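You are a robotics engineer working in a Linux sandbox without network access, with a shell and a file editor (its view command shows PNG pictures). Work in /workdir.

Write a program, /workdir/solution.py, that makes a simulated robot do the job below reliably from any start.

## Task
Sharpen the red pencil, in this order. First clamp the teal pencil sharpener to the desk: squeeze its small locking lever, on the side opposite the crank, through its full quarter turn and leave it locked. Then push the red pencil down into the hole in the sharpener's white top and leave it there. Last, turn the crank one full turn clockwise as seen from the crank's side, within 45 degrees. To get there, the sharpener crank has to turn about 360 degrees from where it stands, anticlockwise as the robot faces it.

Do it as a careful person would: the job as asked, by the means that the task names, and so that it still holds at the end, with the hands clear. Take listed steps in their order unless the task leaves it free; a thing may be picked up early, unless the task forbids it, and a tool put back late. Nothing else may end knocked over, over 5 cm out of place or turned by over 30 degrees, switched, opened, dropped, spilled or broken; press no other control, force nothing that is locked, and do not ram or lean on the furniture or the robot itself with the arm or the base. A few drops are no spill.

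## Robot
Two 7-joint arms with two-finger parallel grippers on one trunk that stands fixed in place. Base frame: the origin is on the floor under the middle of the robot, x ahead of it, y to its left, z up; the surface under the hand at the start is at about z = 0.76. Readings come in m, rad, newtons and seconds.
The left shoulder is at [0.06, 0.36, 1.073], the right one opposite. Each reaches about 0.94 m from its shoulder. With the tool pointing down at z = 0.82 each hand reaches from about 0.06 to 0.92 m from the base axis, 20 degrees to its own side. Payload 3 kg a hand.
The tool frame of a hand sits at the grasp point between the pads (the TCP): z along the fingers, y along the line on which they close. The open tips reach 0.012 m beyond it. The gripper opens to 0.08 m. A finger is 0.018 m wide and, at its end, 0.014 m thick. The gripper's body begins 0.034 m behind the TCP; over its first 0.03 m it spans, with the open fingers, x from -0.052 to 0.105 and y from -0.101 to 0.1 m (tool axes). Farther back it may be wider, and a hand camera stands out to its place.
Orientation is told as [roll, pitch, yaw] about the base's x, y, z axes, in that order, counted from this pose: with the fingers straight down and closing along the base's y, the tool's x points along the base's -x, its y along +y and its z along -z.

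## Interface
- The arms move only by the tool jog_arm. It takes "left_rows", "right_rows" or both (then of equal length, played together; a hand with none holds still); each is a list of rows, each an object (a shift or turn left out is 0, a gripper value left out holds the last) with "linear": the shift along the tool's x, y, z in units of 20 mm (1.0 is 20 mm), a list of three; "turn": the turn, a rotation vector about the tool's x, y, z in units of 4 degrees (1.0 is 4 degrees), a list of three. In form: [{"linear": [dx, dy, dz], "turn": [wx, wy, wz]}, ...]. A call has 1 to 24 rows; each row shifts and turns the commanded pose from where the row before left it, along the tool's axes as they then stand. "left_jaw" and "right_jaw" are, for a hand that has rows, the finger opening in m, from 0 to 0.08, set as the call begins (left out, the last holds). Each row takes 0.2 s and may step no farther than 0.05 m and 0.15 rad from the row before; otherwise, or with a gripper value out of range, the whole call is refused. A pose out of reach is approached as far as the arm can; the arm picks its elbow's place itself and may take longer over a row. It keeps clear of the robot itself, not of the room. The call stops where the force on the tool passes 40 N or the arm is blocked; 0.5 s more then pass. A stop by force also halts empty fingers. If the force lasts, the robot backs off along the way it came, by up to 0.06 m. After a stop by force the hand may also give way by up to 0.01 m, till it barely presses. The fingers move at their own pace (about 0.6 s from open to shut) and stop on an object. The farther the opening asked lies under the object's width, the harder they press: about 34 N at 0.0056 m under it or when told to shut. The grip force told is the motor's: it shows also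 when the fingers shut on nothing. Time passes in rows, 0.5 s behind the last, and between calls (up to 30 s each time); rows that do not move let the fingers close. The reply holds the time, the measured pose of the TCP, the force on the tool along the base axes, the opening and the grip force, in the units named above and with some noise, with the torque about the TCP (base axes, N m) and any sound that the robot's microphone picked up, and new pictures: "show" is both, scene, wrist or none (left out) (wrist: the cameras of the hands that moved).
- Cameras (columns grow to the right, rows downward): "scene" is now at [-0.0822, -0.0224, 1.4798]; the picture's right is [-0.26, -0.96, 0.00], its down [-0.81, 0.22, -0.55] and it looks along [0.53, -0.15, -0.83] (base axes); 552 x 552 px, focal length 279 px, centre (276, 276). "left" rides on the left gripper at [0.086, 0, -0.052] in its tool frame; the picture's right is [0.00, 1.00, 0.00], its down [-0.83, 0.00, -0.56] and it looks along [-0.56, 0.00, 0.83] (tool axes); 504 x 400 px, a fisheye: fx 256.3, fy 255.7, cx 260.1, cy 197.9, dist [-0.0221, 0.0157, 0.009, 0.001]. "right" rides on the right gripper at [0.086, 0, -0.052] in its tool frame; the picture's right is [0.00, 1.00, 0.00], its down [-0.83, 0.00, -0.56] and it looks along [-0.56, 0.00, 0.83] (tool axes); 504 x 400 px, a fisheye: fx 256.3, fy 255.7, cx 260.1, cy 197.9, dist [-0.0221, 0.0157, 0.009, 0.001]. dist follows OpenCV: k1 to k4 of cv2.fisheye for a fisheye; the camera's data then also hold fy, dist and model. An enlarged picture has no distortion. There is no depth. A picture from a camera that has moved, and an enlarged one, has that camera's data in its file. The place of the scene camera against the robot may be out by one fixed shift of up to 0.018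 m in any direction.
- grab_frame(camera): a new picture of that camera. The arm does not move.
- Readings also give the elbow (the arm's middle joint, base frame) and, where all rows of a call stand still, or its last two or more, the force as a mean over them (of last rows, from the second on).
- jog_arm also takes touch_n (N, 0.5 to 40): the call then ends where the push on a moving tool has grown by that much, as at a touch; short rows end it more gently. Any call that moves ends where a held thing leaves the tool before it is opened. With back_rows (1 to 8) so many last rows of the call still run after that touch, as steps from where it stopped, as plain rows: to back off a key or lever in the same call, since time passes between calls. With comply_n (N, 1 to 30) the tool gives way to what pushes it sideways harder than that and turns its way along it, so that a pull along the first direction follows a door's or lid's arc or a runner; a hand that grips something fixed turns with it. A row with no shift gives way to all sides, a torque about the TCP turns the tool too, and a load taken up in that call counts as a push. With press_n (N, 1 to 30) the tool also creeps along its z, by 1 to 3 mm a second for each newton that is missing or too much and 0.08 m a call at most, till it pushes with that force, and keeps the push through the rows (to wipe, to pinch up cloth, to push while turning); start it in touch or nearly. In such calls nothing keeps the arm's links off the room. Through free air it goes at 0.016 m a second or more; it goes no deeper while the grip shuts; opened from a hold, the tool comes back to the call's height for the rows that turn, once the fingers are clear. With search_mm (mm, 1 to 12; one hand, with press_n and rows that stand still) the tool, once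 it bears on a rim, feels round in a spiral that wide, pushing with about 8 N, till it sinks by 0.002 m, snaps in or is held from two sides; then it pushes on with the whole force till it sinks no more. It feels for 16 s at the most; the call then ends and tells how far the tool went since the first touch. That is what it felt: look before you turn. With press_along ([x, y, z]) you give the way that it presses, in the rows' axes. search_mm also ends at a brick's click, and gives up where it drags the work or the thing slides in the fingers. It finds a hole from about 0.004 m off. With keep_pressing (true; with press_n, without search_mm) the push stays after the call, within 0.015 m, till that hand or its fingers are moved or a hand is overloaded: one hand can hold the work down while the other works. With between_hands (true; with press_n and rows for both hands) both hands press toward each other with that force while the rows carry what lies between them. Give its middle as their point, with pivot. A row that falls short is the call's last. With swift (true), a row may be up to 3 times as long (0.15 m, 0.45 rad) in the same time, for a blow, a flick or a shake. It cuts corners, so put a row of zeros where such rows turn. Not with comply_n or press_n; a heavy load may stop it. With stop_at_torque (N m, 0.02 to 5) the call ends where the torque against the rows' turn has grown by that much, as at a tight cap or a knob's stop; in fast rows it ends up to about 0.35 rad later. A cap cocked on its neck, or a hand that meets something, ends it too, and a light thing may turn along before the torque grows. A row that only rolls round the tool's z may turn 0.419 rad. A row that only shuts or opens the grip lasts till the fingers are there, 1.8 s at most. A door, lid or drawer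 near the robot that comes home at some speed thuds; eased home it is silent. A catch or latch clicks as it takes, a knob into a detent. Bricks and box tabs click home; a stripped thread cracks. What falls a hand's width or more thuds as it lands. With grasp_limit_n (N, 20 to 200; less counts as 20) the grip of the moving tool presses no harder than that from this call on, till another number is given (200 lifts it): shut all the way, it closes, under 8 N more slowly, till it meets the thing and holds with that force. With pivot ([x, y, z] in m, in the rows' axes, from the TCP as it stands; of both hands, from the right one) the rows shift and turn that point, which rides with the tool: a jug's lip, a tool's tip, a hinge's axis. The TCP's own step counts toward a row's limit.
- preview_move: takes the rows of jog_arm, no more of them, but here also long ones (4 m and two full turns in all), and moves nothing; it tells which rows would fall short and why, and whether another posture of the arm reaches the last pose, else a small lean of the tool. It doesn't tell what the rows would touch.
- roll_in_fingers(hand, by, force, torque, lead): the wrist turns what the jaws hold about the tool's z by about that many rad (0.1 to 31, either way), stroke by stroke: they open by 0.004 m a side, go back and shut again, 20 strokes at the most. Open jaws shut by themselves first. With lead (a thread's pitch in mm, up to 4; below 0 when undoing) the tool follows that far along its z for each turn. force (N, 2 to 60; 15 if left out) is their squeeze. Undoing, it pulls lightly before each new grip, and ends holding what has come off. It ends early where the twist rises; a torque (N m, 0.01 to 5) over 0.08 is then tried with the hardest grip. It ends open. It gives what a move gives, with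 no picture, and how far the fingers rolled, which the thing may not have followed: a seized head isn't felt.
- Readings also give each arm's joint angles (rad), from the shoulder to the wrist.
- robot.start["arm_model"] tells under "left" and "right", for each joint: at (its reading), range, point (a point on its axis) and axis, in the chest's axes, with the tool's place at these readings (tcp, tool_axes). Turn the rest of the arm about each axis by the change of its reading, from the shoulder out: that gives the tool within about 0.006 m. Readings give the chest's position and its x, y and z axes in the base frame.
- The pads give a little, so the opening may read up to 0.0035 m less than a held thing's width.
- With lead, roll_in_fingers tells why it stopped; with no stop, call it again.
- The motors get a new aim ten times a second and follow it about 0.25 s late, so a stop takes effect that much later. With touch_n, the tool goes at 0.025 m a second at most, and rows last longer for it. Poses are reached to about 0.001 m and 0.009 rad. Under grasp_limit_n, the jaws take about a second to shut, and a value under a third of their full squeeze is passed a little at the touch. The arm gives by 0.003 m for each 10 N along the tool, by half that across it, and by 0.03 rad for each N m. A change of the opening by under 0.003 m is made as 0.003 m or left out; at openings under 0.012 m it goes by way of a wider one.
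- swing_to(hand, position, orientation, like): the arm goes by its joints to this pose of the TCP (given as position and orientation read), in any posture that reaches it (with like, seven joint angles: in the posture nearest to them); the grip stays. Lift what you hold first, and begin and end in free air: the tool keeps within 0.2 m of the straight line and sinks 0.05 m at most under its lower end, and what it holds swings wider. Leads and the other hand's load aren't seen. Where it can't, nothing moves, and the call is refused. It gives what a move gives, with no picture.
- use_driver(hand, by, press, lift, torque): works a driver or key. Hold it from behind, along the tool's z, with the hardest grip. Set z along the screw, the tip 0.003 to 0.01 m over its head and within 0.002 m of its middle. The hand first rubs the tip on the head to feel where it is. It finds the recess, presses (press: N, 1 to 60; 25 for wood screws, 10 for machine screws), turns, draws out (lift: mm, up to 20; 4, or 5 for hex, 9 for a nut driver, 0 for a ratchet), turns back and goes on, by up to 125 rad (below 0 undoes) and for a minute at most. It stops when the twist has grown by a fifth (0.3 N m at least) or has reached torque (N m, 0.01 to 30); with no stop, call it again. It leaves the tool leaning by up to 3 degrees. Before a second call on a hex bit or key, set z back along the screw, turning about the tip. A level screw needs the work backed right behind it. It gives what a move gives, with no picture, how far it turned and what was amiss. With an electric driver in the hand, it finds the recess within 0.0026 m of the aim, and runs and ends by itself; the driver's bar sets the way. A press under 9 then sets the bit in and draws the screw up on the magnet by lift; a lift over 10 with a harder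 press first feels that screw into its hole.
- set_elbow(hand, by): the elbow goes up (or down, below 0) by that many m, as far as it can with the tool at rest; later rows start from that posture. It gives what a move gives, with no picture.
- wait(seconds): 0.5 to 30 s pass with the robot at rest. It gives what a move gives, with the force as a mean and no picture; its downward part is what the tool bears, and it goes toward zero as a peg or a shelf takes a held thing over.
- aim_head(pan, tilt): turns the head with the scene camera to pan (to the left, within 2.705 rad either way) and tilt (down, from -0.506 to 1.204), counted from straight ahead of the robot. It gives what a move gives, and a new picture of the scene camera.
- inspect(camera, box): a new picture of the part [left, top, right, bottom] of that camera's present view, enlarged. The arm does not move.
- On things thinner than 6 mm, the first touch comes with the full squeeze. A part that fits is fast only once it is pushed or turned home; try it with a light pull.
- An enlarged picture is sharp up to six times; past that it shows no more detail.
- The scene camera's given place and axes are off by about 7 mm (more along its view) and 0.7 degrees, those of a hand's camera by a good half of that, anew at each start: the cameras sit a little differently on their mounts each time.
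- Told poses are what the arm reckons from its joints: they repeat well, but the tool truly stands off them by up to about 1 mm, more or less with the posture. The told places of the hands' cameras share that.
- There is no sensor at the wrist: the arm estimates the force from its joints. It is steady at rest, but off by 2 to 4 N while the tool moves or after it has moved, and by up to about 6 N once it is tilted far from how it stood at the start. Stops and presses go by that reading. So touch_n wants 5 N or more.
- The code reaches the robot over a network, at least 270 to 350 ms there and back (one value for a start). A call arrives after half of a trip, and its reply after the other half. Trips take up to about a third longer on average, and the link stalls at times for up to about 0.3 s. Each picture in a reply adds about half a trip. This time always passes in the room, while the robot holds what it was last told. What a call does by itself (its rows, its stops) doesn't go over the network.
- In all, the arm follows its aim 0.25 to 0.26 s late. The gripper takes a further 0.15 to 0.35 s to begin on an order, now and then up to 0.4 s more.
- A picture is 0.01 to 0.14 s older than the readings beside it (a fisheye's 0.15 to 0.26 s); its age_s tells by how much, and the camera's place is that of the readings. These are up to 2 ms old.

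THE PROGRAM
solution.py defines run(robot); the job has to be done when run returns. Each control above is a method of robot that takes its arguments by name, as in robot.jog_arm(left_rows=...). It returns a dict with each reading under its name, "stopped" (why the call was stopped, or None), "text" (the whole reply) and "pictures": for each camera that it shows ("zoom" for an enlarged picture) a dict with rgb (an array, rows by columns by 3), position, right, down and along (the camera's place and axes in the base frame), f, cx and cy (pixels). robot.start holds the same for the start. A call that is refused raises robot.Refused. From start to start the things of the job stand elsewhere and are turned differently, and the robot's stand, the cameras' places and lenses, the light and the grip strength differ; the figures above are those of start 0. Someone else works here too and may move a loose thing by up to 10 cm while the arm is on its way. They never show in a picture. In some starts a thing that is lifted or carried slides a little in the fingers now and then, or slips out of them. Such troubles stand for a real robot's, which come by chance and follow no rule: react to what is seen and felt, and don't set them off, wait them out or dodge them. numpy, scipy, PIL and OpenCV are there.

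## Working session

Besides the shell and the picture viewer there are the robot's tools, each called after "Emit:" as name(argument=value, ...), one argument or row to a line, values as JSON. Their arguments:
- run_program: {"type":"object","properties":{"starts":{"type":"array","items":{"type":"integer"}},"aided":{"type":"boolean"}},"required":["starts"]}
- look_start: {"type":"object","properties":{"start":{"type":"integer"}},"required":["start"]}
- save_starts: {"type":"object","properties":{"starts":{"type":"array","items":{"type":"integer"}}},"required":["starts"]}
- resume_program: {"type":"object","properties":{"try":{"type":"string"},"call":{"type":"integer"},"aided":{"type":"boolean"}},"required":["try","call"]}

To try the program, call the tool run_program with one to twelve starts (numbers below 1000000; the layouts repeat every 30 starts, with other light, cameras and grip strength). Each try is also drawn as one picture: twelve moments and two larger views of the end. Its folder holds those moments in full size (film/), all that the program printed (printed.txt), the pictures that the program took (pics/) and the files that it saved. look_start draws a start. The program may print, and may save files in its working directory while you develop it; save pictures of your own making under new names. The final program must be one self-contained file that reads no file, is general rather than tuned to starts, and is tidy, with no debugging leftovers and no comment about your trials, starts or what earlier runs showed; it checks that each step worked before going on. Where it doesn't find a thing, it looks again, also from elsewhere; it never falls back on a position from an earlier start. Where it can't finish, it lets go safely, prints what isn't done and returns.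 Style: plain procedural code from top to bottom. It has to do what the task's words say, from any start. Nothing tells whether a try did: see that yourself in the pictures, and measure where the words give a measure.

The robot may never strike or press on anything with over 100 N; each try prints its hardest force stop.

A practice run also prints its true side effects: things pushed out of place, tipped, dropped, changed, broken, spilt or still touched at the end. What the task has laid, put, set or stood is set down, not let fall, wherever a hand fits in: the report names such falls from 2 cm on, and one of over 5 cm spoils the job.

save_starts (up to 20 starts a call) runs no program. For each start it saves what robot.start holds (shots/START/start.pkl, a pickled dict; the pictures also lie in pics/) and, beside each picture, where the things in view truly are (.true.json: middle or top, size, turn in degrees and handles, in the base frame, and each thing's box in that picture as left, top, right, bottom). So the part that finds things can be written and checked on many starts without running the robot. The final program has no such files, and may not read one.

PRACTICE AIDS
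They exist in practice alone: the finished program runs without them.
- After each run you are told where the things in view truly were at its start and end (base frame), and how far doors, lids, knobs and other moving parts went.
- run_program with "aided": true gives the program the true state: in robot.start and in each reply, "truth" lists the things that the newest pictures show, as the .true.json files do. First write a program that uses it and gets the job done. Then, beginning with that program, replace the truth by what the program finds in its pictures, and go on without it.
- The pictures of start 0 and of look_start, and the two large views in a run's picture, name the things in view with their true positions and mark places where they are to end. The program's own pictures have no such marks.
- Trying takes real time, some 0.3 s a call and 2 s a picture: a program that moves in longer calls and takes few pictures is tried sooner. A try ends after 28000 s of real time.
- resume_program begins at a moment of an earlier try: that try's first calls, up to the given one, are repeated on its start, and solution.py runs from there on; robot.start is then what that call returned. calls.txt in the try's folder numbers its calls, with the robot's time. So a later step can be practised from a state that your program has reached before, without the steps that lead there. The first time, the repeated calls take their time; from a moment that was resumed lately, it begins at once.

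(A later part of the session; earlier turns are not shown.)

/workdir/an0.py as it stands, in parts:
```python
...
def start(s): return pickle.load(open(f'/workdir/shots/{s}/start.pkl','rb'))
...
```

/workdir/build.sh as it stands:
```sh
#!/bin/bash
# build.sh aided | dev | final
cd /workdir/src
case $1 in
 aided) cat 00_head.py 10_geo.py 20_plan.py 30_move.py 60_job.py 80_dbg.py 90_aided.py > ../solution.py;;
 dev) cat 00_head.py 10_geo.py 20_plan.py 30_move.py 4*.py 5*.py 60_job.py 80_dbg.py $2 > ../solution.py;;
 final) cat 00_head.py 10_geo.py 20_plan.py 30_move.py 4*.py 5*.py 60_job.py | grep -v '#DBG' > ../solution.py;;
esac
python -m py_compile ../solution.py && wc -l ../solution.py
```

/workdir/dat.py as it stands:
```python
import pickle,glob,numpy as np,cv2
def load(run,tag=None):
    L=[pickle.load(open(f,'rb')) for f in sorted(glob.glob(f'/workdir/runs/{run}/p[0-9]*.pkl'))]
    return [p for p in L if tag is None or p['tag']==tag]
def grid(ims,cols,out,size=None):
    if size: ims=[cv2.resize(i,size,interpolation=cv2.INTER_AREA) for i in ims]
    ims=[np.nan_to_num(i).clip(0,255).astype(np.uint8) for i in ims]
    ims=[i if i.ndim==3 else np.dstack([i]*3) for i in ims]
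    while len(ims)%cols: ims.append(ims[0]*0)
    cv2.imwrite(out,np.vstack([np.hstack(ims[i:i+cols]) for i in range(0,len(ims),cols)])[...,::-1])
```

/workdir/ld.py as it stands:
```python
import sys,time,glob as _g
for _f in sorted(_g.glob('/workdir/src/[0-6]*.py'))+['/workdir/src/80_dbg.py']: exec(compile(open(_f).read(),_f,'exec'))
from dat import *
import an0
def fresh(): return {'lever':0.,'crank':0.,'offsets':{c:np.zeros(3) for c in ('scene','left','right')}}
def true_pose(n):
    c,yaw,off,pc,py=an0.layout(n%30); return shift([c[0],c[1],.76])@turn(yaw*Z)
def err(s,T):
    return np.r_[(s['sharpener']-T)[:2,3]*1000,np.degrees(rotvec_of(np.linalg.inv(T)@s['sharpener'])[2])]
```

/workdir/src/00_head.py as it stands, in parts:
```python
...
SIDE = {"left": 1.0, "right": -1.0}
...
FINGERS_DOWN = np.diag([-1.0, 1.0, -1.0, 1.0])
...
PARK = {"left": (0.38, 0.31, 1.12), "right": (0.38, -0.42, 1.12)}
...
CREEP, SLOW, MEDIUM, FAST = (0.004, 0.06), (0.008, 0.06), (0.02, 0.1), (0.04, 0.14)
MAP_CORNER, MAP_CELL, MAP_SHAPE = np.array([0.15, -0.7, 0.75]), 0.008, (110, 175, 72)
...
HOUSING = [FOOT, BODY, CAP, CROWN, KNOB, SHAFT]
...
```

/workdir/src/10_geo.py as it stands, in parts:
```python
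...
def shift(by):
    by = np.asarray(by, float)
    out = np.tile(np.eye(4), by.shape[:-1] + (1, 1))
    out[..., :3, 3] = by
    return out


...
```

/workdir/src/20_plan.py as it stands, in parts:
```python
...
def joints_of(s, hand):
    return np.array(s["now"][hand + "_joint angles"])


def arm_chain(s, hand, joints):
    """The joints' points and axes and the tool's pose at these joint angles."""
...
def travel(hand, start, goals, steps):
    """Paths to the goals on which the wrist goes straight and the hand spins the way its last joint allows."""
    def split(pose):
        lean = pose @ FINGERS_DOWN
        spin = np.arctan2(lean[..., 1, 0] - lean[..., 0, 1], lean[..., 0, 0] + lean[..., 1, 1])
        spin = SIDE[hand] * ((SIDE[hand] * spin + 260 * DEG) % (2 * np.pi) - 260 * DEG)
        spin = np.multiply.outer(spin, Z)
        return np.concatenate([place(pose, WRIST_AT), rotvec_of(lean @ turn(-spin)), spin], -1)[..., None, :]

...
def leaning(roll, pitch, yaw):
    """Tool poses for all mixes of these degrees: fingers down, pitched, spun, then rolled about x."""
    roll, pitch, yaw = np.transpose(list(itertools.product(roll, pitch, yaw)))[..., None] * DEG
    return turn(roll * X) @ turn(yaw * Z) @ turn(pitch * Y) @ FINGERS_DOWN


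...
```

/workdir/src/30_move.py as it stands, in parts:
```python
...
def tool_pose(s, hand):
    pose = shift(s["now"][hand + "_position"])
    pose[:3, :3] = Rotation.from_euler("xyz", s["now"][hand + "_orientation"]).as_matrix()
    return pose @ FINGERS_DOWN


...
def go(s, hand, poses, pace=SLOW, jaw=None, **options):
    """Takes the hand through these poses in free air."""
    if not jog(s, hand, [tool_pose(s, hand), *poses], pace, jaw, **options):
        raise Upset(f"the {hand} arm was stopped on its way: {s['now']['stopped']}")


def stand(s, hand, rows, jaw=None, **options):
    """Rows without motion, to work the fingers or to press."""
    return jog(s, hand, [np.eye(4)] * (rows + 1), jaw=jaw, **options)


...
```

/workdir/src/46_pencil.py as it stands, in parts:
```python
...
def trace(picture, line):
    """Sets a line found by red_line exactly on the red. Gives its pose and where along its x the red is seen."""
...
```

```bash
cd /workdir && cut -c1-220 runs/031_start199/dbg.txt
```

```text
26 park left [0.01 0.06 0.11 0.16 0.21]
49 park right [0.01 0.06 0.11 0.16 0.2 ]
53 spot [634.94 161.93] [0.71 0.75 0.75 0.   0.73 0.72]
68 park left [0.01 0.06 0.11 0.51 0.28]
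82 park right [0.02 0.06 0.11 0.22 3.27]
88 swing right [ 0.31 -0.82 -0.4   2.6  -0.3   1.33  0.1 ] [-0.14 -0.75 -0.03  2.61 -0.02  1.27 -0.16]
89 measured [635.72 163.11] err  lever 0 crank 1.402 q [0.76 0.77 0.83 0.81 0.75 0.85] [] [-0.08  2.3   0.31 -1.19  0.14 -0.88]
89 places [0.36]
89 lever 0.8266 right 0 z[-0.38 -0.32 -0.87] yaw-163
108 arrived left [ 0.37  0.59 -0.15  1.53  0.34  1.5  -2.72] [-0.31  0.63  0.11]
108 stayed 0.7693991 [-1.16 -2.36  1.39]
110 stayed 0.7615836 [-0.84 -2.49  1.42]
112 push 1.677 arm1.3 z[ 0.56  0.04 -0.83] yaw9 [ 0.91  0.92  0.03  1.3  -0.79  0.89  1.19]
121 arrived right [ 0.58  1.01  0.55  1.26 -1.22  1.09  1.31] [-1.15  0.61 -0.06]
121 stayed 0.82867545 [0.27 0.14 0.99]
124 free [0.0, -0.8, 0.7] [0.38 0.92]
126 holding 0.004362 [-5.5, -2.7, 29.1] []
131 pushed 0.7 [-1.0, 0.5, 3.9] [-0.09  0.65  2.79] [-5.0, -2.7, 29.0]
131 press 3.2 2.786
132 press 3.6 1.286
133 press 4.2 0.08557
134 press 5.8 -0.5144
135 press 7.9 -0.5144
136 press 9.5 -0.6144
138 press 11.2 -0.8144
138 press 13.1 -0.8144
139 press 16.4 -1.114
139 pressed True [-4.8, -3.2, 17.1] [-1.09  1.05 -1.11] []
145 park right [0.15 2.01 0.28 0.58 0.45]
153 park left [0.01 0.06 0.11 0.16 0.21]
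170 park left [0.01 0.06 0.11 0.5  0.27]
184 park right [0.02 0.06 0.11 0.22 3.23]
189 swing right [ 0.25 -0.81 -0.36  2.61 -0.26  1.31  0.06] [-0.15 -0.75 -0.03  2.61 -0.02  1.27 -0.17]
191 measured [635.81 162.5 ] err  lever 88.7 crank 0.5335 q [0.78 0.78 0.84 0.82 0.74 0.85] [] [-0.31  1.99  0.22 -1.11 -0.31 -0.35]
191 nudge left 0.7656 z[-0.25 -0.43 -0.87] yaw-142
205 arrived left [ 0.46  0.76 -0.44  1.42  0.64  1.48 -2.62] [0.48 0.   0.71]
209 nudged 0.3854 1.467
210 nudged 0.2273 3.273
211 nudged 0.5079 4.413
212 nudged 1.656 5.676
213 nudged 5.782 6.036
214 nudged 9.572 6.115
218 park left [0.01 0.06 0.11 0.16 0.21]
223 guess scene 42.31787 [ 322.   -120.75]
228 close right 0 58.390465 [ 325.85 -132.06] [(130.5, np.float64(130.0)), -58.390464782714844]
228 park right [   0.61    0.37    1.32 1396.76    1.3 ]
233 pick left -0.04 0.03221  | 0 
233 pick right -0.04 0.3688 lim0.4 | 0.1409 
233 pick left 0.04 0.03222  | 0 
233 pick right 0.04 0.3686 lim0.4 | 0.01157 
243 arrived left [ 1.29  0.34 -0.29  2.2   0.16  0.62 -1.63] [-0.23  0.91 -0.4 ]
243 hover [ 325.86 -134.06] [(132.5, np.float64(132.0)), -5.922652244567871]
246 hover [ 326.37 -133.91] [(133.5, np.float64(133.0)), -1.5398716926574707]
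248 down [0.32 0.58 0.  ]
252 picked 0.0067
252 SOUND heard: thud
254 stopped left stopped in row 5 (left hand): the held thing left the tool; the commanded pose is now the measured one [-0.1, 1.3, -0.7]
254 SETBACK the left arm was stopped on its way: stopped in row 5 (left hand): the held thing left the tool; the commanded pose is now the measured one
257 park left [0.03 0.06 0.14 0.42 0.25]
262 over hole scene 0.8472052 [-3.81  4.78 -2.87] 70 69.5
262 stands [ 12.22 -53.18 134.  ] 0.0667 []
266 park left [0.02 0.06 0.14 0.61 0.27]
269 over hole left 0.7726456 [-0.11  1.14  0.59] 136.5 136
269 stands [-18.38  32.25  58.67] 0.1351 []
273 park left [0.01 0.06 0.11 0.2  0.33]
276 over hole left 0.8094305 [-0.04 -0.79  0.84] 64.5 64
276 guess scene 40.06309 [ 325.   -116.25]
281 close right 0 51.044685 [ 329.07 -130.37] [(131.0, np.float64(130.5)), -51.04468536376953]
281 park right [   0.59    0.34    1.27 1304.98    1.24]
287 pick left -0.04 0.0365  | 0 
287 pick right -0.04 0.3744 lim0.4 | 0.1452 
287 pick left 0.04 0.5807 lim0.6 | 0 
287 pick right 0.04 0.375 lim0.4 | 0.01477 
296 arrived left [ 1.26  0.31 -0.25  2.24  0.13  0.6  -1.34] [ 0.36  0.52 -0.8 ]
296 hover [ 329.34 -131.64] [(132.0, np.float64(131.5)), -2.7911128997802734]
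299 hover None [(105.5, np.float64(105.00000000000001)), 0.0]
299 SETBACK the pencil is no longer where it was
302 park left [0.09 0.09 0.27 0.79 0.37]
307 over hole scene 0.85163206 [-3.84  5.04 -2.85] 69.5 69
307 stands [ 12.23 -53.26 134.49] 0.0662 []
311 park left [0.02 0.06 0.14 0.63 0.27]
314 over hole left 0.7779606 [0.03 0.97 0.63] 138 137.5
314 stands [-18.7   33.12  57.12] 0.1366 []
318 park left [0.01 0.06 0.11 0.2  0.33]
321 over hole left 0.8122443 [ 0.3  -0.56  0.8 ] 66 65.5
321 stands [59.68 33.73 58.53] 0.06422 []
321 guess scene 39.807674 [395.5  -99.75]
326 close right 0 47.336143 [ 400.62 -113.7 ] [(131.5, np.float64(131.0)), -47.336143493652344]
326 park right [0.2  0.13 0.41 1.63 0.67]
332 pick left -0.04 0.01838  | 0 
332 pick right -0.04 0.3782 lim0.4 | 0.1403 
332 pick left 0.04 0.2871 lim0.3 | 0 
332 pick right 0.04 0.1127  | 0.011 
340 arrived left [ 1.17  0.38 -0.28  2.14  0.17  0.64 -1.44] [-0.73 -0.34 -0.3 ]
340 hover [ 400.58 -114.86] [(132.0, np.float64(131.5)), -2.3132591247558594]
342 hover [ 401.31 -114.04] [(132.0, np.float64(131.5)), -1.6142864227294922]
345 down [ 0.07 -0.27  0.  ]
349 picked 0.0067
351 insert 0  z[ 0.04 -1.   -0.  ] yaw70
361 arrived left [ 0.28  0.66 -0.42  1.68  1.47  2.03  0.77] [-0.09  1.05  0.1 ]
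361 over hole scene 0.83236426 [-3.81  4.83 -2.87] 108.5 136.5
361 held scene [634.04 158.71 986.27   1.38] model [635.76 163.52 984.1    0.01]
363 over hole scene 0.8362603 [-3.87  4.94 -2.9 ] 107.5 136
363 held scene [635.19 162.43 964.25   0.26] model [635.1  162.17 964.17   0.24]
369 stopped left stopped in row 14 (left hand): the force on the tool changed by as much as was asked; the commanded pose now lies on the row's line, as far along as the tool got [0.6, 0.6, 1.2]
369 in 0.03211 [0.6, 0.6, 1.2] []
371 in 0.03211 [-0.1, 1.6, 12.3] []
376 park left [0.01 0.06 0.11 0.16 0.21]
381 over hole scene 0.8325053 [-3.89  5.01 -2.91] 123 122.5
381 stands [ 0.2  -0.86 -0.66] 0.1194 []
381 crank left False 0.1926 
392 arrived left [ 0.73  0.91 -0.2   1.33 -0.92  1.41 -2.52] [ 0.49  0.45 -0.01]
394 stopped left stopped in row 3 (left hand): the force on the tool changed by as much as was asked; the commanded pose now lies on the row's line, as far along as the tool got [0.0, -1.6, -0.9]
394 SETBACK the left arm was stopped on its way: stopped in row 3 (left hand): the force on the tool changed by as much as was asked; the commanded pose now lies on the row's line, as far along as the tool got
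396 park left [5.83 0.94 5.42 5.4  0.21]
414 park left [0.01 0.06 0.11 0.5  0.28]
418 swing left [ 0.69 -0.84 -0.43  2.61 -0.33  1.33  0.47] [ 0.2  -0.75 -0.04  2.62 -0.03  1.27  0.18]
430 park right [0.02 0.06 0.11 0.21 3.05]
435 swing right [ 0.36 -0.83 -0.44  2.6  -0.33  1.33  0.13] [-0.14 -0.75 -0.04  2.61 -0.03  1.27 -0.16]
437 measured [635.4 163.3] err  lever 89.08 crank 0.7315 q [0.74 0.76 0.8  0.79 0.72 0.82] [] [ 0.11  2.23  0.71 -1.18  0.42 -0.68]
437 crank left False 0.2049 
454 arrived left [ 0.52  0.9   0.1   1.32 -1.12  1.53 -2.46] [ 0.45  0.23 -0.71]
455 stopped left stopped in row 2 (left hand): the force on the tool changed by as much as was asked; the commanded pose now lies on the row's line, as far along as the tool got [0.1, -0.9, 0.0]
455 SETBACK the left arm was stopped on its way: stopped in row 2 (left hand): the force on the tool changed by as much as was asked; the commanded pose now lies on the row's line, as far along as the tool got
458 park left [5.66 0.88 5.99 5.53 0.21]
476 park left [0.01 0.06 0.11 0.52 0.28]
489 park right [0.02 0.06 0.11 0.22 3.34]
495 swing right [ 0.25 -0.81 -0.36  2.61 -0.26  1.31  0.06] [-0.15 -0.75 -0.03  2.61 -0.02  1.27 -0.17]
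496 measured [635.29 162.99] err  lever 89.2 crank 1.598 q [0.74 0.76 0.81 0.79 0.71 0.83] [] [ 0.19  2.2   0.08 -1.18  0.45 -0.5 ]
496 crank left False 0.249 shp0.2
513 arrived left [ 0.65  0.91 -0.09  1.32 -1.    1.46 -2.49] [ 0.86  0.15 -1.09]
515 stopped left stopped in row 2 (left hand): the force on the tool changed by as much as was asked; the commanded pose now lies on the row's line, as far along as the tool got [-0.2, -0.9, -0.6]
515 SETBACK the left arm was stopped on its way: stopped in row 2 (left hand): the force on the tool changed by as much as was asked; the commanded pose now lies on the row's line, as far along as the tool got
517 park left [5.33 0.87 5.82 5.9  0.21]
535 park left [0.01 0.06 0.11 0.51 0.28]
548 park right [0.02 0.06 0.11 0.22 3.24]
554 swing right [ 0.24 -0.8  -0.36  2.61 -0.26  1.29  0.05] [-0.15 -0.75 -0.03  2.61 -0.02  1.27 -0.17]
555 measured [635.31 163.02] err  lever 89.17 crank 4.22 q [0.75 0.76 0.81 0.78 0.71 0.82] [] [-0.05  2.08  0.32 -1.37  0.38 -0.29]
555 crank left False 0.2698 roomB0.2
572 arrived left [ 0.72  0.74 -0.46  1.52  0.26  1.   -3.32] [ 0.1  -0.67 -0.39]
580 stroke z[-0.05  0.08 -1.  ] yaw158 0.1259  0.013 0.013 [-3.5, -3.0, -0.1] []
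588 stroke z[-0.17  0.19 -0.97] yaw158 0.609 lim0.2 roomB0.3 0.0133 0.013 [-4.3, 0.3, 2.4] []
597 stroke z[-0.29  0.24 -0.93] yaw158 0.9414 lim0.3 roomB0.5 0.0133 0.0133 [2.3, 3.1, 2.6] []
607 stroke z[-0.29  0.23 -0.93] yaw158 1.368 lim0.3 shpB0.6 roomB0.3 0.0133 0.0133 [-1.2, 2.3, 1.1] []
616 stroke z[-0.41  0.39 -0.83] yaw158 1.286 shpB0.2 room0.5 roomB0.4 0.0133 0.0136 [0.7, 4.0, 1.2] []
624 stroke z[-0.41  0.29 -0.87] yaw158 0.672 room0.2 roomB0.3 0.0133 0.0136 [2.5, 5.0, 0.2] []
632 stroke z[-0.41  0.07 -0.91] yaw158 0.5193 roomB0.2 0.0133 0.0133 [0.1, 3.4, -2.2] []
641 stroke z[-0.41  0.17 -0.9 ] yaw158 0.7623 roomB0.6 0.0133 0.0133 [-1.2, 2.9, -2.2] []
651 stroke z[-0.29  0.47 -0.83] yaw158 1.276 roomB1.0 0.0133 0.0133 [-2.2, -3.6, -2.7] []
660 stroke z[ 0.07  0.7  -0.71] yaw158 0.4885  0.0128 0.013 [0.7, -3.1, -1.3] []
670 stroke z[ 0.07  0.65 -0.76] yaw158 0.1276  0.013 0.013 [1.8, -1.9, -4.1] []
678 stroke z[ 0.07  0.75 -0.66] yaw158 0.1519  0.013 0.013 [-0.5, -3.5, -5.6] []
685 park left [5.8  2.71 6.77 5.67 0.21]
694 swing left [ 0.92 -0.94 -0.59  2.6  -0.48  1.4   0.63] [ 0.23 -0.75 -0.06  2.62 -0.05  1.28  0.2 ]
704 park left [0.01 0.06 0.11 0.51 0.28]
718 park right [0.02 0.06 0.11 0.22 3.19]
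723 swing right [ 0.25 -0.81 -0.36  2.61 -0.26  1.31  0.07] [-0.15 -0.75 -0.03  2.61 -0.02  1.27 -0.17]
725 measured [635.44 163.31] err  lever 88.97 crank 364.3 q [0.75 0.75 0.81 0.79 0.72 0.83] [] [ 0.02  2.57  0.08 -1.45  0.24 -0.82]
725 over hole scene 0.83240366 [-3.68  4.12 -2.89] 113 112.5
725 stands [ 0.28 -1.23 -1.06] 0.1095 []
```

View /workdir/runs/031_start194/film.png

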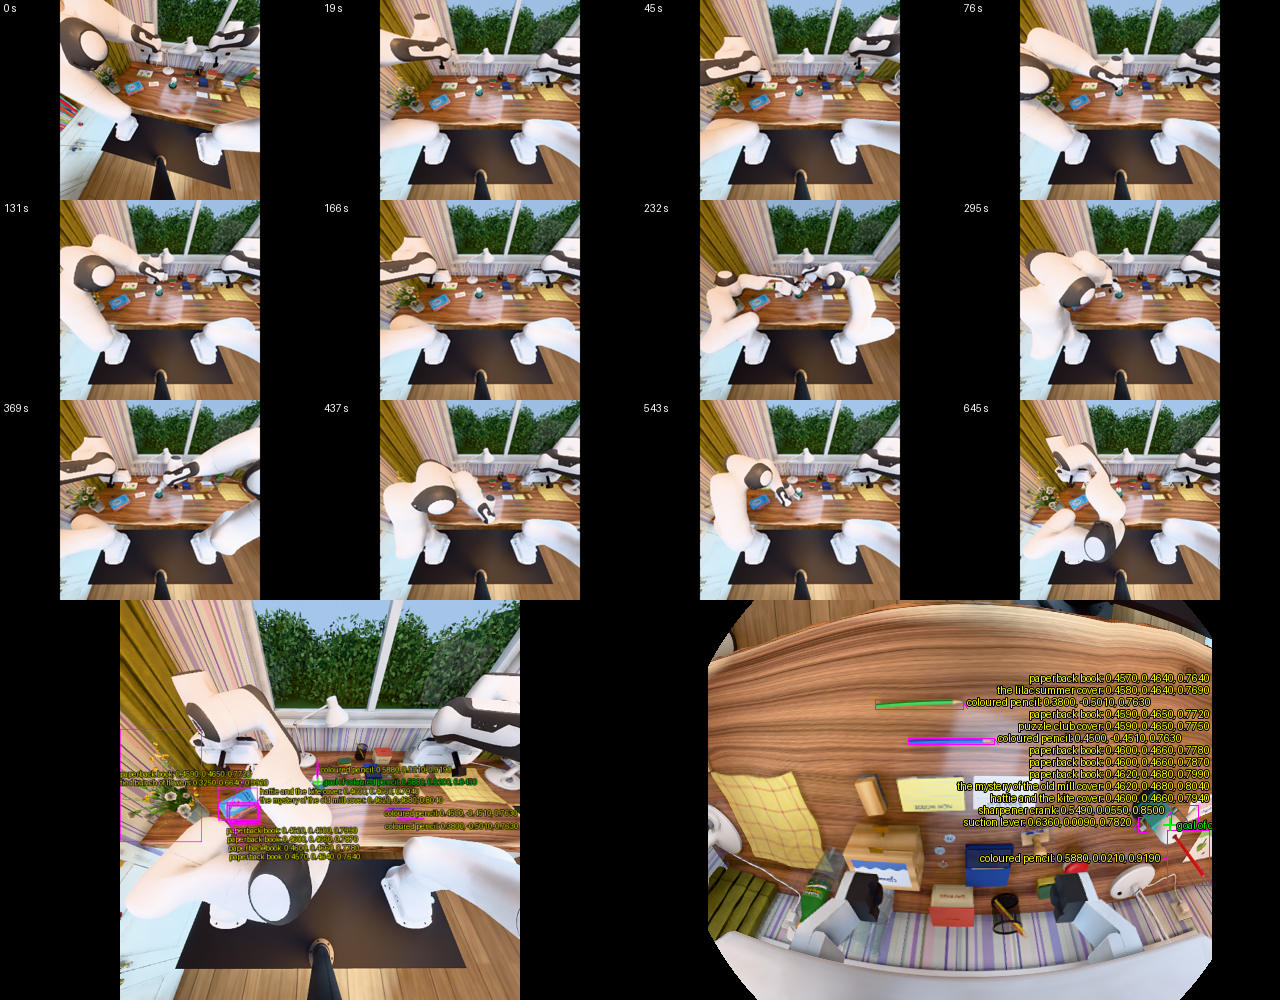

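```bash
cd /workdir && cat > tr.py <<'EOF'
import sys
run,side,t0,t1=sys.argv[1],int(sys.argv[2]),float(sys.argv[3]),float(sys.argv[4])
for l in open(f'/workdir/runs/{run}/trace.txt'):
    p=l.split('|')
    if t0<=float(p[0])<=t1: print(p[0],' '.join(p[side].split()).replace(', ',' '),p[3].strip()[:30].replace('None',''))
EOF
python tr.py 031_start194 1 140 215; echo; python tr.py 031_start194 1 232 250; echo;  python tr.py 031_start194 1 280 300; echo; python tr.py 031_start194 1 570 645; python - <<'EOF'
import pickle
s=pickle.load(open('/workdir/shots/0/start.pkl','rb'))
print(s['arm_model']['left'])
EOF
```

```text
141.3  [625.6 16.3 860.9] [ 0.1 -15. -17.2] F[2.0 0.8 3.3] T[-0.07 0.3 -0.01] w0.0571 J[0.639 0.541 -0.091 1.977 -0.061 0.374 0.321] 
144.6  [587.6 16.9 861.1] [ 0.3 -14.9 -40.8] F[2.8 1.5 1.5] T[-0.03 0.32 -0.01] w0.0571 J[0.456 0.468 0.115 2.108 -0.049 0.311 -0.117] 
146.9  [587.5 16.9 861.1] [ 0.3 -14.9 -40.8] F[2.7 1.2 2.7] T[-0.06 0.31 -0.03] w0.0801 J[0.456 0.468 0.115 2.108 -0.049 0.309 -0.117] 
149.3  [575.2 27.1 919.4] [ 0.3 -15. -40.8] F[3.9 1.6 1.6] T[-0.04 0.38 -0.1] w0.0801 J[0.428 0.311 0.141 2.173 -0.019 0.403 -0.138] 
152.9  [ 381.8 311.4 1119.8] [ 0. -0.1 -0.2] F[1.2 -0.9 0.9] T[0.23 0.06 0.06] w0.0801 J[0.145 -0.747 0.005 2.616 0.003 1.271 0.145] 
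156.4  [566.9 132.9 996.3] [ -0.2 -10.8 -80. ] F[2.3 0.0 2.0] T[0.0 0.11 -0.08] w0.0801 J[0.473 0.07 -0.086 2.215 0.241 0.773 -1.175] 
159.4  [504.4 101.1 997.7] [ -0.1 -10.8 -44.9] F[3.7 1.0 2.4] T[0.08 0.36 -0.12] w0.0801 J[0.529 -0.077 -0.01 2.421 0.086 0.62 -0.328] 
162.3  [470.6 28. 996.2] [ 0.4 -10.5 -5.1] F[3.3 -0.2 3.6] T[0.04 0.58 0.04] w0.0801 J[0.564 -0.024 0.136 2.349 -0.171 0.677 0.738] 
166.0  [ 380. 309.6 1119.1] [-0.4 -0.4 -0.1] F[1.4 -0.6 0.9] T[0.03 -0.01 -0.08] w0.0801 J[0.405 -0.775 -0.208 2.623 -0.147 1.276 0.295] 
170.3  [ 379.9 309.9 1119.1] [-0.2 -0.3 -0.1] F[3.1 1.3 3.4] T[-0.24 0.2 0.07] w0.0801 J[0.405 -0.773 -0.206 2.623 -0.148 1.278 0.297] 
173.2  [ 379.9 310. 1119.1] [-0.2 -0.3 -0.1] F[2.9 0.1 1.3] T[-0.02 0.22 0.04] w0.0801 J[0.405 -0.773 -0.206 2.623 -0.148 1.279 0.297] 
176.1  [ 379.9 309.9 1119.2] [-0.2 -0.4 -0.1] F[3.0 0.4 2.5] T[-0.04 0.16 -0.09] w0.0801 J[0.405 -0.773 -0.206 2.623 -0.148 1.278 0.297] 
182.4  [ 379.8 309.9 1119.2] [-0.2 -0.4 -0.1] F[3.5 -1.8 1.4] T[0.07 0.3 0.02] w0.0801 J[0.403 -0.773 -0.206 2.623 -0.148 1.278 0.297] 
184.6  [ 379.8 310. 1119.1] [-0.2 -0.4 -0.1] F[2.4 -1.1 1.6] T[0.11 0.3 -0.04] w0.0801 J[0.403 -0.773 -0.206 2.623 -0.148 1.278 0.297] 
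195.2  [ 584.2 23.2 1012.2] [ -0.6 -60. -60.7] F[1.0 -1.4 2.8] T[0.24 0.16 -0.17] w0.0 J[2.363 -0.93 -1.607 2.325 0.81 -0.319 -1.731] 
197.3  [583.8 22.4 944.6] [ 0.2 -60.2 -61. ] F[2.8 -0.5 2.4] T[0.18 0.15 -0.34] w0.0 J[2.428 -1.161 -1.714 2.334 0.625 -0.461 -1.768] 
199.8  [583.9 23.8 919. ] [ -0.2 -59.7 -60.9] F[0.9 -1.6 3.9] T[0.3 0.08 -0.01] w0.0 J[2.443 -1.213 -1.759 2.325 0.578 -0.471 -1.778] 
202.1  [584. 22.3 896.2] [ 0.5 -60. -61.5] F[-0.4 -0.3 2.7] T[0.18 0.06 0.01] w0.0 J[2.456 -1.3 -1.782 2.309 0.548 -0.508 -1.836] 
207.4  [584. 22.2 896.4] [ 0.5 -60. -61.5] F[1.9 0.3 3.5] T[0.16 0.33 -0.41] w0.0 J[2.456 -1.3 -1.782 2.309 0.546 -0.508 -1.836] 
209.5  [583.8 22.2 896.5] [ 0.5 -60. -61.5] F[0.1 -1.0 3.4] T[0.2 0.2 -0.17] w0.0 J[2.457 -1.3 -1.782 2.309 0.546 -0.508 -1.834] 
212.3  [583.9 22.2 896.5] [ 0.5 -60. -61.5] F[0.1 -0.9 3.4] T[0.2 0.21 -0.18] w0.0 J[2.456 -1.3 -1.782 2.309 0.546 -0.508 -1.834] 

232.1  [584.1 24.2 893.4] [ 1.5 -60.9 -62. ] F[7.9 3.2 29.5] T[0.05 0.04 -0.13] w0.0 J[2.447 -1.333 -1.787 2.316 0.504 -0.525 -1.834] 
233.2  [584.1 24.2 893.4] [ 1.5 -60.9 -62. ] F[8.1 3.3 29.5] T[0.04 0.04 -0.13] w0.0 J[2.447 -1.333 -1.787 2.316 0.504 -0.525 -1.834] 
234.7  [584.1 24.2 893.4] [ 1.4 -60.8 -61.9] F[7.4 3.2 27.4] T[0.07 0.04 -0.11] w0.0 J[2.449 -1.332 -1.787 2.316 0.506 -0.525 -1.833] 
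236.2  [580.5 21.8 902.8] [ -0.1 -60.1 -61. ] F[1.4 0.2 1.9] T[0.03 0.06 -0.32] w0.0 J[2.45 -1.281 -1.775 2.325 0.545 -0.506 -1.81] 
238.7  [580.6 21.9 902.8] [ 0. -60.1 -61.1] F[1.2 -0.4 3.9] T[0.21 0.14 -0.36] w0.0 J[2.45 -1.281 -1.775 2.325 0.545 -0.506 -1.81] 
243.9  [580.6 22.1 902.9] [ 0. -60.1 -61.1] F[2.5 2.2 1.9] T[0.08 0.14 -0.51] w0.0 J[2.449 -1.281 -1.775 2.325 0.545 -0.504 -1.81] 
246.4  [556. 67.7 933.4] [ 0. -60.1 -61. ] F[1.1 0.5 2.5] T[0.24 0.0 -0.37] w0.0 J[2.264 -1.192 -1.693 2.489 0.576 -0.469 -1.784] 

280.6  [ 380.6 310.2 1120.6] [ 0.2 0.1 -0.4] F[1.1 0.3 2.6] T[0.04 0.03 -0.1] w0.0801 J[0.318 -0.756 -0.134 2.613 -0.098 1.283 0.241] 
292.9  [ 587. 25.8 1014.6] [ 0.6 -60.5 -57.9] F[1.2 0.1 3.5] T[0.2 0.18 -0.24] w0.0 J[1.517 0.239 -1.005 2.224 2.063 0.585 -2.201] 
295.1  [583.2 26.5 943.4] [ -0.8 -59.7 -56.6] F[0.9 0.4 3.0] T[0.1 0.14 -0.14] w0.0 J[1.45 0.429 -0.955 2.241 2.231 0.742 -2.278] 
297.5  [585.1 24.8 919.3] [ 0. -60. -57.7] F[1.0 -0.2 3.5] T[0.07 -0.11 -0.16] w0.0 J[1.414 0.499 -0.922 2.231 2.286 0.798 -2.311] 
299.9  [585. 25.6 896.9] [ 0. -60. -57.3] F[0.1 0.8 3.7] T[0.14 0.02 -0.26] w0.0 J[1.403 0.565 -0.909 2.229 2.346 0.841 -2.328] 

571.0  [547.8 86.4 849.4] [ 45.7 -12.2 -49.4] F[3.5 -2.8 1.4] T[0.23 0.31 0.28] w0.0303 J[1.772 0.857 -1.117 2.356 -0.375 0.164 0.497] 
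572.6  [548. 86.1 850.3] [ 35. -8.3 -43.4] F[2.9 -2.9 2.5] T[0.05 0.31 0.11] w0.0303 J[1.578 0.644 -0.962 2.307 -0.326 0.305 0.353] 
575.1  [548.1 86.7 850. ] [ 35.1 -8.3 -43.4] F[4.6 -1.6 3.0] T[0.11 0.39 0.11] w0.0133 J[1.578 0.646 -0.962 2.307 -0.326 0.305 0.354] 
577.3  [540. 75.9 861.5] [ 55.6 -5.6 -46. ] F[6.5 -1.2 -0.8] T[0.18 0.29 0.12] w0.0133 J[1.848 0.911 -1.121 2.258 -0.408 0.469 0.541] 
579.3  [538.8 74.8 861.6] [ 55.6 -5.6 -45.9] F[2.2 -2.4 3.0] T[0.02 0.33 0.16] w0.0303 J[1.85 0.909 -1.119 2.258 -0.408 0.473 0.543] 
580.5  [539.7 75.4 861.4] [ 57. -5.5 -46.1] F[2.4 -2.1 1.9] T[-0.14 0.2 0.25] w0.0303 J[1.859 0.932 -1.124 2.255 -0.412 0.48 0.555] 
583.0  [539.8 75.6 861.4] [ 57. -5.6 -46. ] F[2.3 -2.0 2.2] T[-0.11 0.17 0.26] w0.0133 J[1.859 0.932 -1.124 2.255 -0.412 0.48 0.555] 
585.1  [529.4 62.4 866.9] [ 63.8 -4.4 -46.4] F[5.0 2.6 8.8] T[0.22 0.25 0.35] w0.0131 J[1.927 1.005 -1.133 2.218 -0.424 0.586 0.595] 
587.4  [529.3 62.2 866.9] [ 64. -4.4 -46.3] F[3.7 -1.4 1.6] T[0.06 0.36 0.34] w0.0301 J[1.927 1.007 -1.133 2.217 -0.424 0.588 0.595] 
589.4  [513.4 73.8 895.4] [ 63.5 -4.4 -46.3] F[3.8 -3.0 -1.3] T[0.15 -0.04 0.36] w0.0301 J[2.019 0.935 -1.213 2.304 -0.452 0.593 0.579] 
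591.9  [472.6 38. 922.1] [ 63.5 -4.4 -46.3] F[1.8 -1.5 1.3] T[0.04 0.07 0.21] w0.0301 J[2.155 0.866 -1.248 2.293 -0.433 0.74 0.569] 
596.6  [ 380.7 310. 1119.6] [-0.1 -0.2 -0.2] F[1.7 -2.2 2.4] T[0.28 0.04 -0.08] w0.0301 J[2.522 0.935 -2.541 2.592 0.482 1.407 -0.319] 
598.8  [ 380.1 309.7 1120.1] [ 0. 0. -0.1] F[2.3 -0.8 1.6] T[0.14 0.05 0.09] w0.0301 J[1.901 1.449 -2.3 2.515 0.883 1.864 -0.768] 
602.3  [567.1 136.4 997.5] [ -0.1 -10.7 -79.7] F[2.1 1.4 2.7] T[-0.27 0.2 -0.06] w0.0801 J[1.738 1.136 -1.698 2.115 1.318 1.492 -1.787] 
605.3  [504. 104.3 996.7] [ 0.2 -10.8 -45.3] F[1.7 -0.1 2.9] T[0.25 0.16 -0.09] w0.0801 J[2.018 1.288 -1.787 2.309 1.386 1.449 -1.121] 
608.2  [470.5 30.9 997. ] [ 0.1 -10.5 -5.1] F[3.2 -1.0 1.5] T[0.23 0.29 0.07] w0.0801 J[2.147 1.428 -1.785 2.244 1.361 1.468 -0.213] 
611.6  [ 378.5 309.8 1118.7] [-0.2 -0.2 0. ] F[2.0 -1.2 0.7] T[0.3 -0.11 0.01] w0.0801 J[2.063 1.292 -2.323 2.546 0.792 1.71 -0.653] 
613.0  [ 380.2 309.7 1119.9] [ 0. -0.2 0. ] F[2.5 -0.5 0.9] T[0.18 0.16 0.03] w0.0801 J[1.902 1.45 -2.3 2.519 0.885 1.862 -0.768] 
616.5  [ 379.9 310.3 1119.7] [ 0. -0.1 0.1] F[3.3 0.8 2.7] T[-0.08 0.25 0.02] w0.0801 J[1.902 1.449 -2.3 2.519 0.885 1.861 -0.766] 
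619.4  [ 379.8 309.9 1119.8] [ 0. -0.1 0. ] F[2.4 -0.5 3.9] T[0.05 0.16 0.03] w0.0801 J[1.902 1.449 -2.3 2.519 0.885 1.861 -0.766] 
622.4  [ 379.8 310. 1119.8] [ 0. -0.1 0. ] F[3.9 -0.6 3.8] T[0.1 0.26 0.03] w0.0801 J[1.902 1.449 -2.3 2.519 0.885 1.861 -0.766] 
627.8  [ 379.8 310. 1119.7] [ 0. -0.1 0. ] F[2.7 -1.0 2.6] T[0.24 0.18 0.01] w0.0801 J[1.902 1.449 -2.3 2.519 0.885 1.861 -0.766] 
629.6  [ 379.9 310. 1119.8] [ 0. -0.2 0. ] F[2.1 -0.6 1.7] T[0.16 0.15 0.03] w0.0801 J[1.902 1.449 -2.3 2.519 0.885 1.861 -0.766] 
639.3  [ 438.8 -65.4 1035.7] [ 0.3 -30.4 29.8] F[3.6 -1.1 1.2] T[0.08 0.35 0.1] w0.0801 J[2.283 1.447 -1.752 2.039 1.009 1.29 0.777] 
642.8  [ 378.6 309.4 1119.5] [-0.6 -0.5 -0.1] F[2.6 -2.0 3.1] T[0.22 0.08 -0.02] w0.0801 J[2.354 1.047 -2.443 2.583 0.606 1.496 -0.442] 
644.6  [ 380. 309.6 1120.3] [ 0.1 0. -0.1] F[0.8 -1.3 3.5] T[0.14 -0.1 0.15] w0.0801 J[1.899 1.452 -2.3 2.515 0.883 1.864 -0.77] 
{'at': [0.3276, -0.10943, 0.08517, 2.23437, 0.01082, 1.01578, 0.40579], 'range': [[-2.86234, 2.86234], [-1.72788, 1.72788], [-2.86234, 2.86234], [0.10472, 3.03687], [-2.86234, 2.86234], [-0.57596, 3.12414], [-3.64774, 2.07694]], 'point': [[0.06, 0.36, 0.0], [0.06, 0.36, 0.0], [0.0273, 0.3711, 0.3141], [0.1024, 0.3382, 0.3231], [0.4418, 0.1911, 0.191], [0.4418, 0.1911, 0.191], [0.5227, 0.1563, 0.084]], 'axis': [[0.0, 0.0, -1.0], [0.3218, 0.9468, 0.0], [0.1034, -0.0351, -0.994], [0.4007, 0.9162, 0.0093], [-0.7808, 0.3362, 0.5266], [0.3955, 0.9185, 0.0001], [-0.0004, 0.0001, 1.0]], 'slides': [False, False, False, False, False, False, False], 'tcp': [0.5227, 0.1563, -0.016], 'tool_axes': [[-1.0, 0.0007, -0.0004], [0.0007, 1.0, -0.0001], [0.0004, -0.0001, -1.0]]}
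```

```bash
cd /workdir && python tr.py 031_start199 1 380 397; python tr.py 031_start199 1 450 458;  python tr.py 031_start199 1 510 518; grep -n "" runs/031_start194/calls.txt | awk -F'[ ]+' '{print}' | sed -n 76,86p | cut -c1-300
```

```text
380.6  [ 379.7 310.1 1121.7] [0.3 0. 0.1] F[0.4 0.5 -1.0] T[0.02 0.09 -0.14] w0.0299 J[0.471 -0.78 -0.255 2.609 -0.19 1.302 0.342] 
387.9  [564.1 184.2 970.9] [ -36.4 33.7 -161.5] F[-2.1 1.1 -1.1] T[-0.03 0.07 -0.05] w0.0299 J[0.775 0.23 -0.211 2.121 -0.829 1.199 -1.58] 
390.3  [619.5 124.9 944.9] [-63.8 -1.5 160.7] F[-1.7 1.5 -2.7] T[0.11 -0.04 -0.29] w0.0299 J[0.836 0.586 -0.187 1.742 -0.923 1.442 -2.398] 
392.3  [719.8 126.3 895.3] [-63.8 -1.4 160.5] F[-2.5 -0.6 -1.8] T[0.25 -0.07 -0.4] w0.0299 J[0.728 0.911 -0.202 1.332 -0.916 1.41 -2.52] 
393.9  [718.1 125.8 893.7] [-63.9 -0.9 160.3] F[0.0 -1.6 -0.9] T[-0.04 0.0 -0.3] w0.0296 J[0.731 0.904 -0.202 1.347 -0.923 1.401 -2.503] stopped in row 3 (left hand): 
396.3  [700.1 76. 918.7] [-64. -1. 160.3] F[-1.1 0.8 -3.0] T[0.25 0.03 -0.3] w0.0299 J[0.785 0.916 -0.176 1.255 -0.892 1.513 -2.532] 
451.9  [618.2 126.2 946.1] [-63.8 -1.4 160.5] F[-1.5 -0.5 -2.6] T[0.26 0.07 -0.43] w0.0299 J[0.548 0.578 0.157 1.738 -1.07 1.552 -2.337] 
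453.9  [719.4 127. 894.6] [-63.7 -1.4 160.7] F[-2.0 0.0 -2.5] T[0.32 -0.06 -0.27] w0.0299 J[0.524 0.904 0.096 1.318 -1.117 1.527 -2.459] 
455.4  [718.3 126.3 894.6] [-64.1 -1. 160.4] F[0.1 -0.9 0.0] T[0.32 0.02 -0.09] w0.0296 J[0.529 0.902 0.093 1.326 -1.124 1.524 -2.449] stopped in row 2 (left hand): 
457.8  [700.1 75.3 920. ] [-64.1 -1.1 160.4] F[-0.6 0.7 -3.0] T[0.28 0.21 -0.2] w0.0299 J[0.6 0.918 0.115 1.234 -1.089 1.625 -2.48] 
511.4  [619.1 127.6 945.5] [-64.5 -1.7 160.4] F[-1.4 0.0 -1.3] T[-0.03 -0.03 -0.11] w0.0302 J[0.73 0.578 -0.059 1.744 -0.99 1.485 -2.375] 
513.4  [719.9 127.1 894.2] [-64.2 -1.1 160.7] F[-2.4 -0.2 -1.8] T[0.12 0.09 -0.39] w0.0302 J[0.653 0.908 -0.093 1.323 -0.997 1.456 -2.487] 
514.9  [718.2 127.2 892.9] [-64.1 -0.7 160.4] F[-0.2 -0.9 -0.6] T[0.17 0.03 -0.25] w0.0302 J[0.653 0.897 -0.091 1.344 -1.004 1.443 -2.473] stopped in row 2 (left hand): 
517.2  [700.6 76.8 918.7] [-63.9 -1.2 160.4] F[-1.1 1.3 -3.0] T[0.33 0.08 -0.21] w0.0302 J[0.712 0.913 -0.065 1.244 -0.967 1.555 -2.513] 
76:76 173.2 s jog_arm
77:77 173.6 s inspect
78:78 176.1 s jog_arm
79:79 176.4 s inspect
80:80 182.4 s jog_arm
81:81 184.6 s swing_to
82:82 195.2 s jog_arm
83:83 197.3 s jog_arm
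84:84 197.6 s grab_frame
85:85 199.8 s jog_arm
86:86 200.1 s grab_frame
```

```bash
cd /workdir && cat > t19.py <<'EOF'
from ld import *
import re,pickle
st=pickle.load(open('shots/0/start.pkl','rb'))
s={'arms':st['arm_model'],'chest':shift(st['chest position'])}
for d in sorted(glob.glob('runs/03[01]*')):
    J={h:[] for h in SIDE}; T=[]
    for l in open(d+'/trace.txt'):
        m=re.findall(r'J(\[.*?\])',l); T.append(float(l.split()[0]))
        for h,x in zip(SIDE,m): J[h].append(eval(x))
    out=d[5:]
    for h in SIDE:
        j=np.array(J[h]); pts=arm_chain(s,h,j)[0]; e=pts[:,3]
        k=np.abs(j[:,2]).argmax(); ko=(SIDE[h]*e[:,1]).argmax()
        out+=f' | {h[0]} j3 {j[k,2]:5.2f}@{T[k]:4.0f} j6min {j[:,5].min():5.2f} |j5| {np.abs(j[:,4]).max():4.2f} elb y {e[ko,1]:5.2f} z {e[ko,2]:4.2f} zmin {e[:,2].min():4.2f}'
    print(out)
EOF
python t19.py; grep -l "" runs/03[01]*/dbg.txt | while read f; do awk -v f=$f '/ park /{gsub(/[\[\]]/,""); m=1e9; for(i=4;i<=NF;i++) if($i+0<m) m=$i+0; if(m>1.0) print f,$0}' $f; done | cut -c1-150
```

```text
030_start150 | l j3 -0.57@ 266 j6min  0.28 |j5| 1.68 elb y  0.55 z 1.32 zmin 1.25 | r j3 -2.57@ 606 j6min  0.45 |j5| 1.44 elb y -0.45 z 1.34 zmin 1.09
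030_start151 | l j3  0.78@ 426 j6min  0.65 |j5| 1.75 elb y  0.49 z 1.35 zmin 1.13 | r j3  1.28@ 346 j6min  0.26 |j5| 2.02 elb y -0.44 z 1.34 zmin 1.29
030_start155 | l j3  0.58@   8 j6min  0.26 |j5| 1.42 elb y  0.48 z 1.35 zmin 1.20 | r j3  0.76@ 371 j6min -0.10 |j5| 2.40 elb y -0.43 z 1.35 zmin 1.28
030_start157 | l j3 -0.55@ 197 j6min  0.61 |j5| 1.33 elb y  0.50 z 1.34 zmin 1.20 | r j3 -1.07@ 104 j6min -0.07 |j5| 2.33 elb y -0.50 z 1.32 zmin 1.27
030_start159 | l j3  0.57@   8 j6min  0.24 |j5| 1.50 elb y  0.50 z 1.34 zmin 1.19 | r j3  2.45@ 426 j6min -0.16 |j5| 2.21 elb y -0.67 z 1.16 zmin 1.16
030_start160 | l j3  0.55@  10 j6min  0.47 |j5| 1.20 elb y  0.51 z 1.34 zmin 1.18 | r j3  0.53@ 304 j6min -0.08 |j5| 1.78 elb y -0.46 z 1.34 zmin 1.18
030_start162 | l j3 -0.59@ 205 j6min  0.62 |j5| 1.52 elb y  0.47 z 1.35 zmin 1.22 | r j3  0.56@ 438 j6min -0.01 |j5| 1.39 elb y -0.46 z 1.34 zmin 1.27
030_start163 | l j3  1.10@ 406 j6min -0.02 |j5| 1.77 elb y  0.54 z 1.33 zmin 1.23 | r j3  0.50@  52 j6min  0.60 |j5| 0.55 elb y -0.47 z 1.34 zmin 1.18
030_start165 | l j3 -1.24@1020 j6min  0.17 |j5| 0.85 elb y  0.53 z 1.35 zmin 1.20 | r j3  2.46@ 624 j6min  0.17 |j5| 1.93 elb y -0.67 z 1.16 zmin 1.12
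030_start167 | l j3  0.89@ 308 j6min  0.20 |j5| 2.20 elb y  0.49 z 1.35 zmin 1.18 | r j3  2.44@ 158 j6min -0.42 |j5| 1.35 elb y -0.67 z 1.16 zmin 1.15
031_start165 | l j3  2.62@ 289 j6min  0.62 |j5| 1.46 elb y  0.67 z 1.16 zmin 1.07 | r j3  0.49@  52 j6min  0.68 |j5| 1.48 elb y -0.46 z 1.34 zmin 1.22
031_start182 | l j3 -0.73@ 102 j6min  0.57 |j5| 1.84 elb y  0.48 z 1.35 zmin 1.23 | r j3  0.52@  50 j6min  0.68 |j5| 1.70 elb y -0.44 z 1.35 zmin 1.23
031_start183 | l j3  0.78@ 247 j6min  0.28 |j5| 1.41 elb y  0.57 z 1.31 zmin 1.10 | r j3 -0.58@ 420 j6min  0.11 |j5| 1.19 elb y -0.51 z 1.32 zmin 1.27
031_start184 | l j3  0.92@ 313 j6min  0.20 |j5| 1.40 elb y  0.41 z 1.36 zmin 1.25 | r j3  2.00@ 272 j6min  0.11 |j5| 1.10 elb y -0.52 z 1.31 zmin 1.18
031_start186 | l j3  0.89@ 385 j6min  0.38 |j5| 1.37 elb y  0.52 z 1.33 zmin 1.16 | r j3 -0.57@ 572 j6min -0.01 |j5| 0.61 elb y -0.50 z 1.32 zmin 1.24
031_start188 | l j3  0.70@ 528 j6min  0.27 |j5| 1.53 elb y  0.54 z 1.33 zmin 1.10 | r j3 -0.67@ 240 j6min  0.62 |j5| 1.64 elb y -0.49 z 1.33 zmin 1.29
031_start191 | l j3  0.87@ 258 j6min  0.44 |j5| 1.30 elb y  0.51 z 1.34 zmin 1.23 | r j3  2.46@ 453 j6min -0.37 |j5| 1.66 elb y -0.67 z 1.16 zmin 1.13
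031_start194 | l j3 -2.54@ 597 j6min -0.53 |j5| 2.37 elb y  0.54 z 1.18 zmin 1.13 | r j3  0.61@ 418 j6min  0.62 |j5| 0.85 elb y -0.50 z 1.32 zmin 1.17
031_start196 | l j3 -2.44@ 422 j6min -0.22 |j5| 1.63 elb y  0.51 z 1.34 zmin 1.13 | r j3  0.58@ 232 j6min  0.62 |j5| 0.88 elb y -0.47 z 1.34 zmin 1.24
031_start198 | l j3 -0.64@ 162 j6min  0.31 |j5| 1.73 elb y  0.55 z 1.32 zmin 1.21 | r j3 -0.73@ 102 j6min  0.65 |j5| 1.99 elb y -0.45 z 1.34 zmin 1.17
031_start199 | l j3 -1.21@ 318 j6min  0.44 |j5| 1.50 elb y  0.56 z 1.32 zmin 1.14 | r j3  0.59@ 118 j6min  0.74 |j5| 1.32 elb y -0.46 z 1.34 zmin 1.16
031_start200 | l j3  0.56@  11 j6min  0.48 |j5| 1.26 elb y  0.53 z 1.33 zmin 1.13 | r j3  1.14@ 400 j6min -0.08 |j5| 2.36 elb y -0.49 z 1.33 zmin 1.23
runs/030_start150/dbg.txt 550 park right 5.09 4.46 1.31 6.97 2.61
runs/030_start165/dbg.txt 420 park right   1.13   1.11   1.29 308.04 130.84
runs/031_start188/dbg.txt 539 park left 35280.54     4.95     5.9      1.78 80859.67
runs/031_start194/dbg.txt 246 park left 6697.68 6820.99 6508.12 6284.03 6643.52
```

```bash
cd /workdir && cat > src/93_ik.py <<'EOF'

def run(robot):
    import pickle
    s = {"robot": robot, "now": dict(robot.start), "arms": robot.start["arm_model"], "last": "left",
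         "chest": shift(robot.start["chest position"]), "room": np.ones(MAP_SHAPE, np.float32),
         "sharpener": shift(-Z), "solids": HOUSING}
    rng = np.random.default_rng(int(robot.start["left_position"][0] * 1e4))
    log = []
    global call
    plain = call
    def logged(s, control, **a):
        before = {h: (joints_of(s, h), tool_pose(s, h)) for h in SIDE}
        r = plain(s, control, **a)
        log.append((control, a, before, {h: (joints_of(s, h), tool_pose(s, h)) for h in SIDE}, r["stopped"], r["time_s"]))
        return r
    call = logged
    for hand in SIDE:
        go(s, hand, [shift(PARK[hand]) @ FINGERS_DOWN], FAST)
    rest = {h: joints_of(s, h) for h in SIDE}
    r = robot.preview_move(left_rows=[{"linear": [1, 1, 0], "turn": [3, 0, 0]}] * 3)
    print({k: v for k, v in r.items() if k != "pictures"})
    for hand in SIDE:
        for k in range(22):
            goal = shift((rng.uniform(.42, .6), SIDE[hand] * rng.uniform(0, .15) - 0.04, rng.uniform(1.02, 1.08))) @ leaning(
                [rng.choice([0, 0, 0, rng.uniform(-60, 60)])], [rng.uniform(-60, 40)], [-SIDE[hand] * rng.uniform(-60, 190)])[0]
            try:
                way = list(travel(hand, tool_pose(s, hand), goal, 8))
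                for part in (way[:2], way[2:4], way[4:6], way[6:]):
                    go(s, hand, part, FAST)
                if k % 3 == 0:
                    stand(s, hand, 12)
                way = list(travel(hand, tool_pose(s, hand), shift(PARK[hand]) @ FINGERS_DOWN, 8))
                for part in (way[:4], way[4:]):
                    go(s, hand, part, FAST)
            except Upset as e:
                print(e)
            try:
                if abs(joints_of(s, hand)[2]) > 0.35:
                    call(s, "swing_to", hand=hand, position=list(PARK[hand]), orientation=[0, 0, 0], like=rest[hand].tolist())
            except Upset as e:
                print(e)
    pickle.dump((log, robot.start["arm_model"], robot.start["chest position"]), open("ik.pkl", "wb"))
EOF
./build.sh dev 93_ik.py
```

```text
1456 ../solution.py
```

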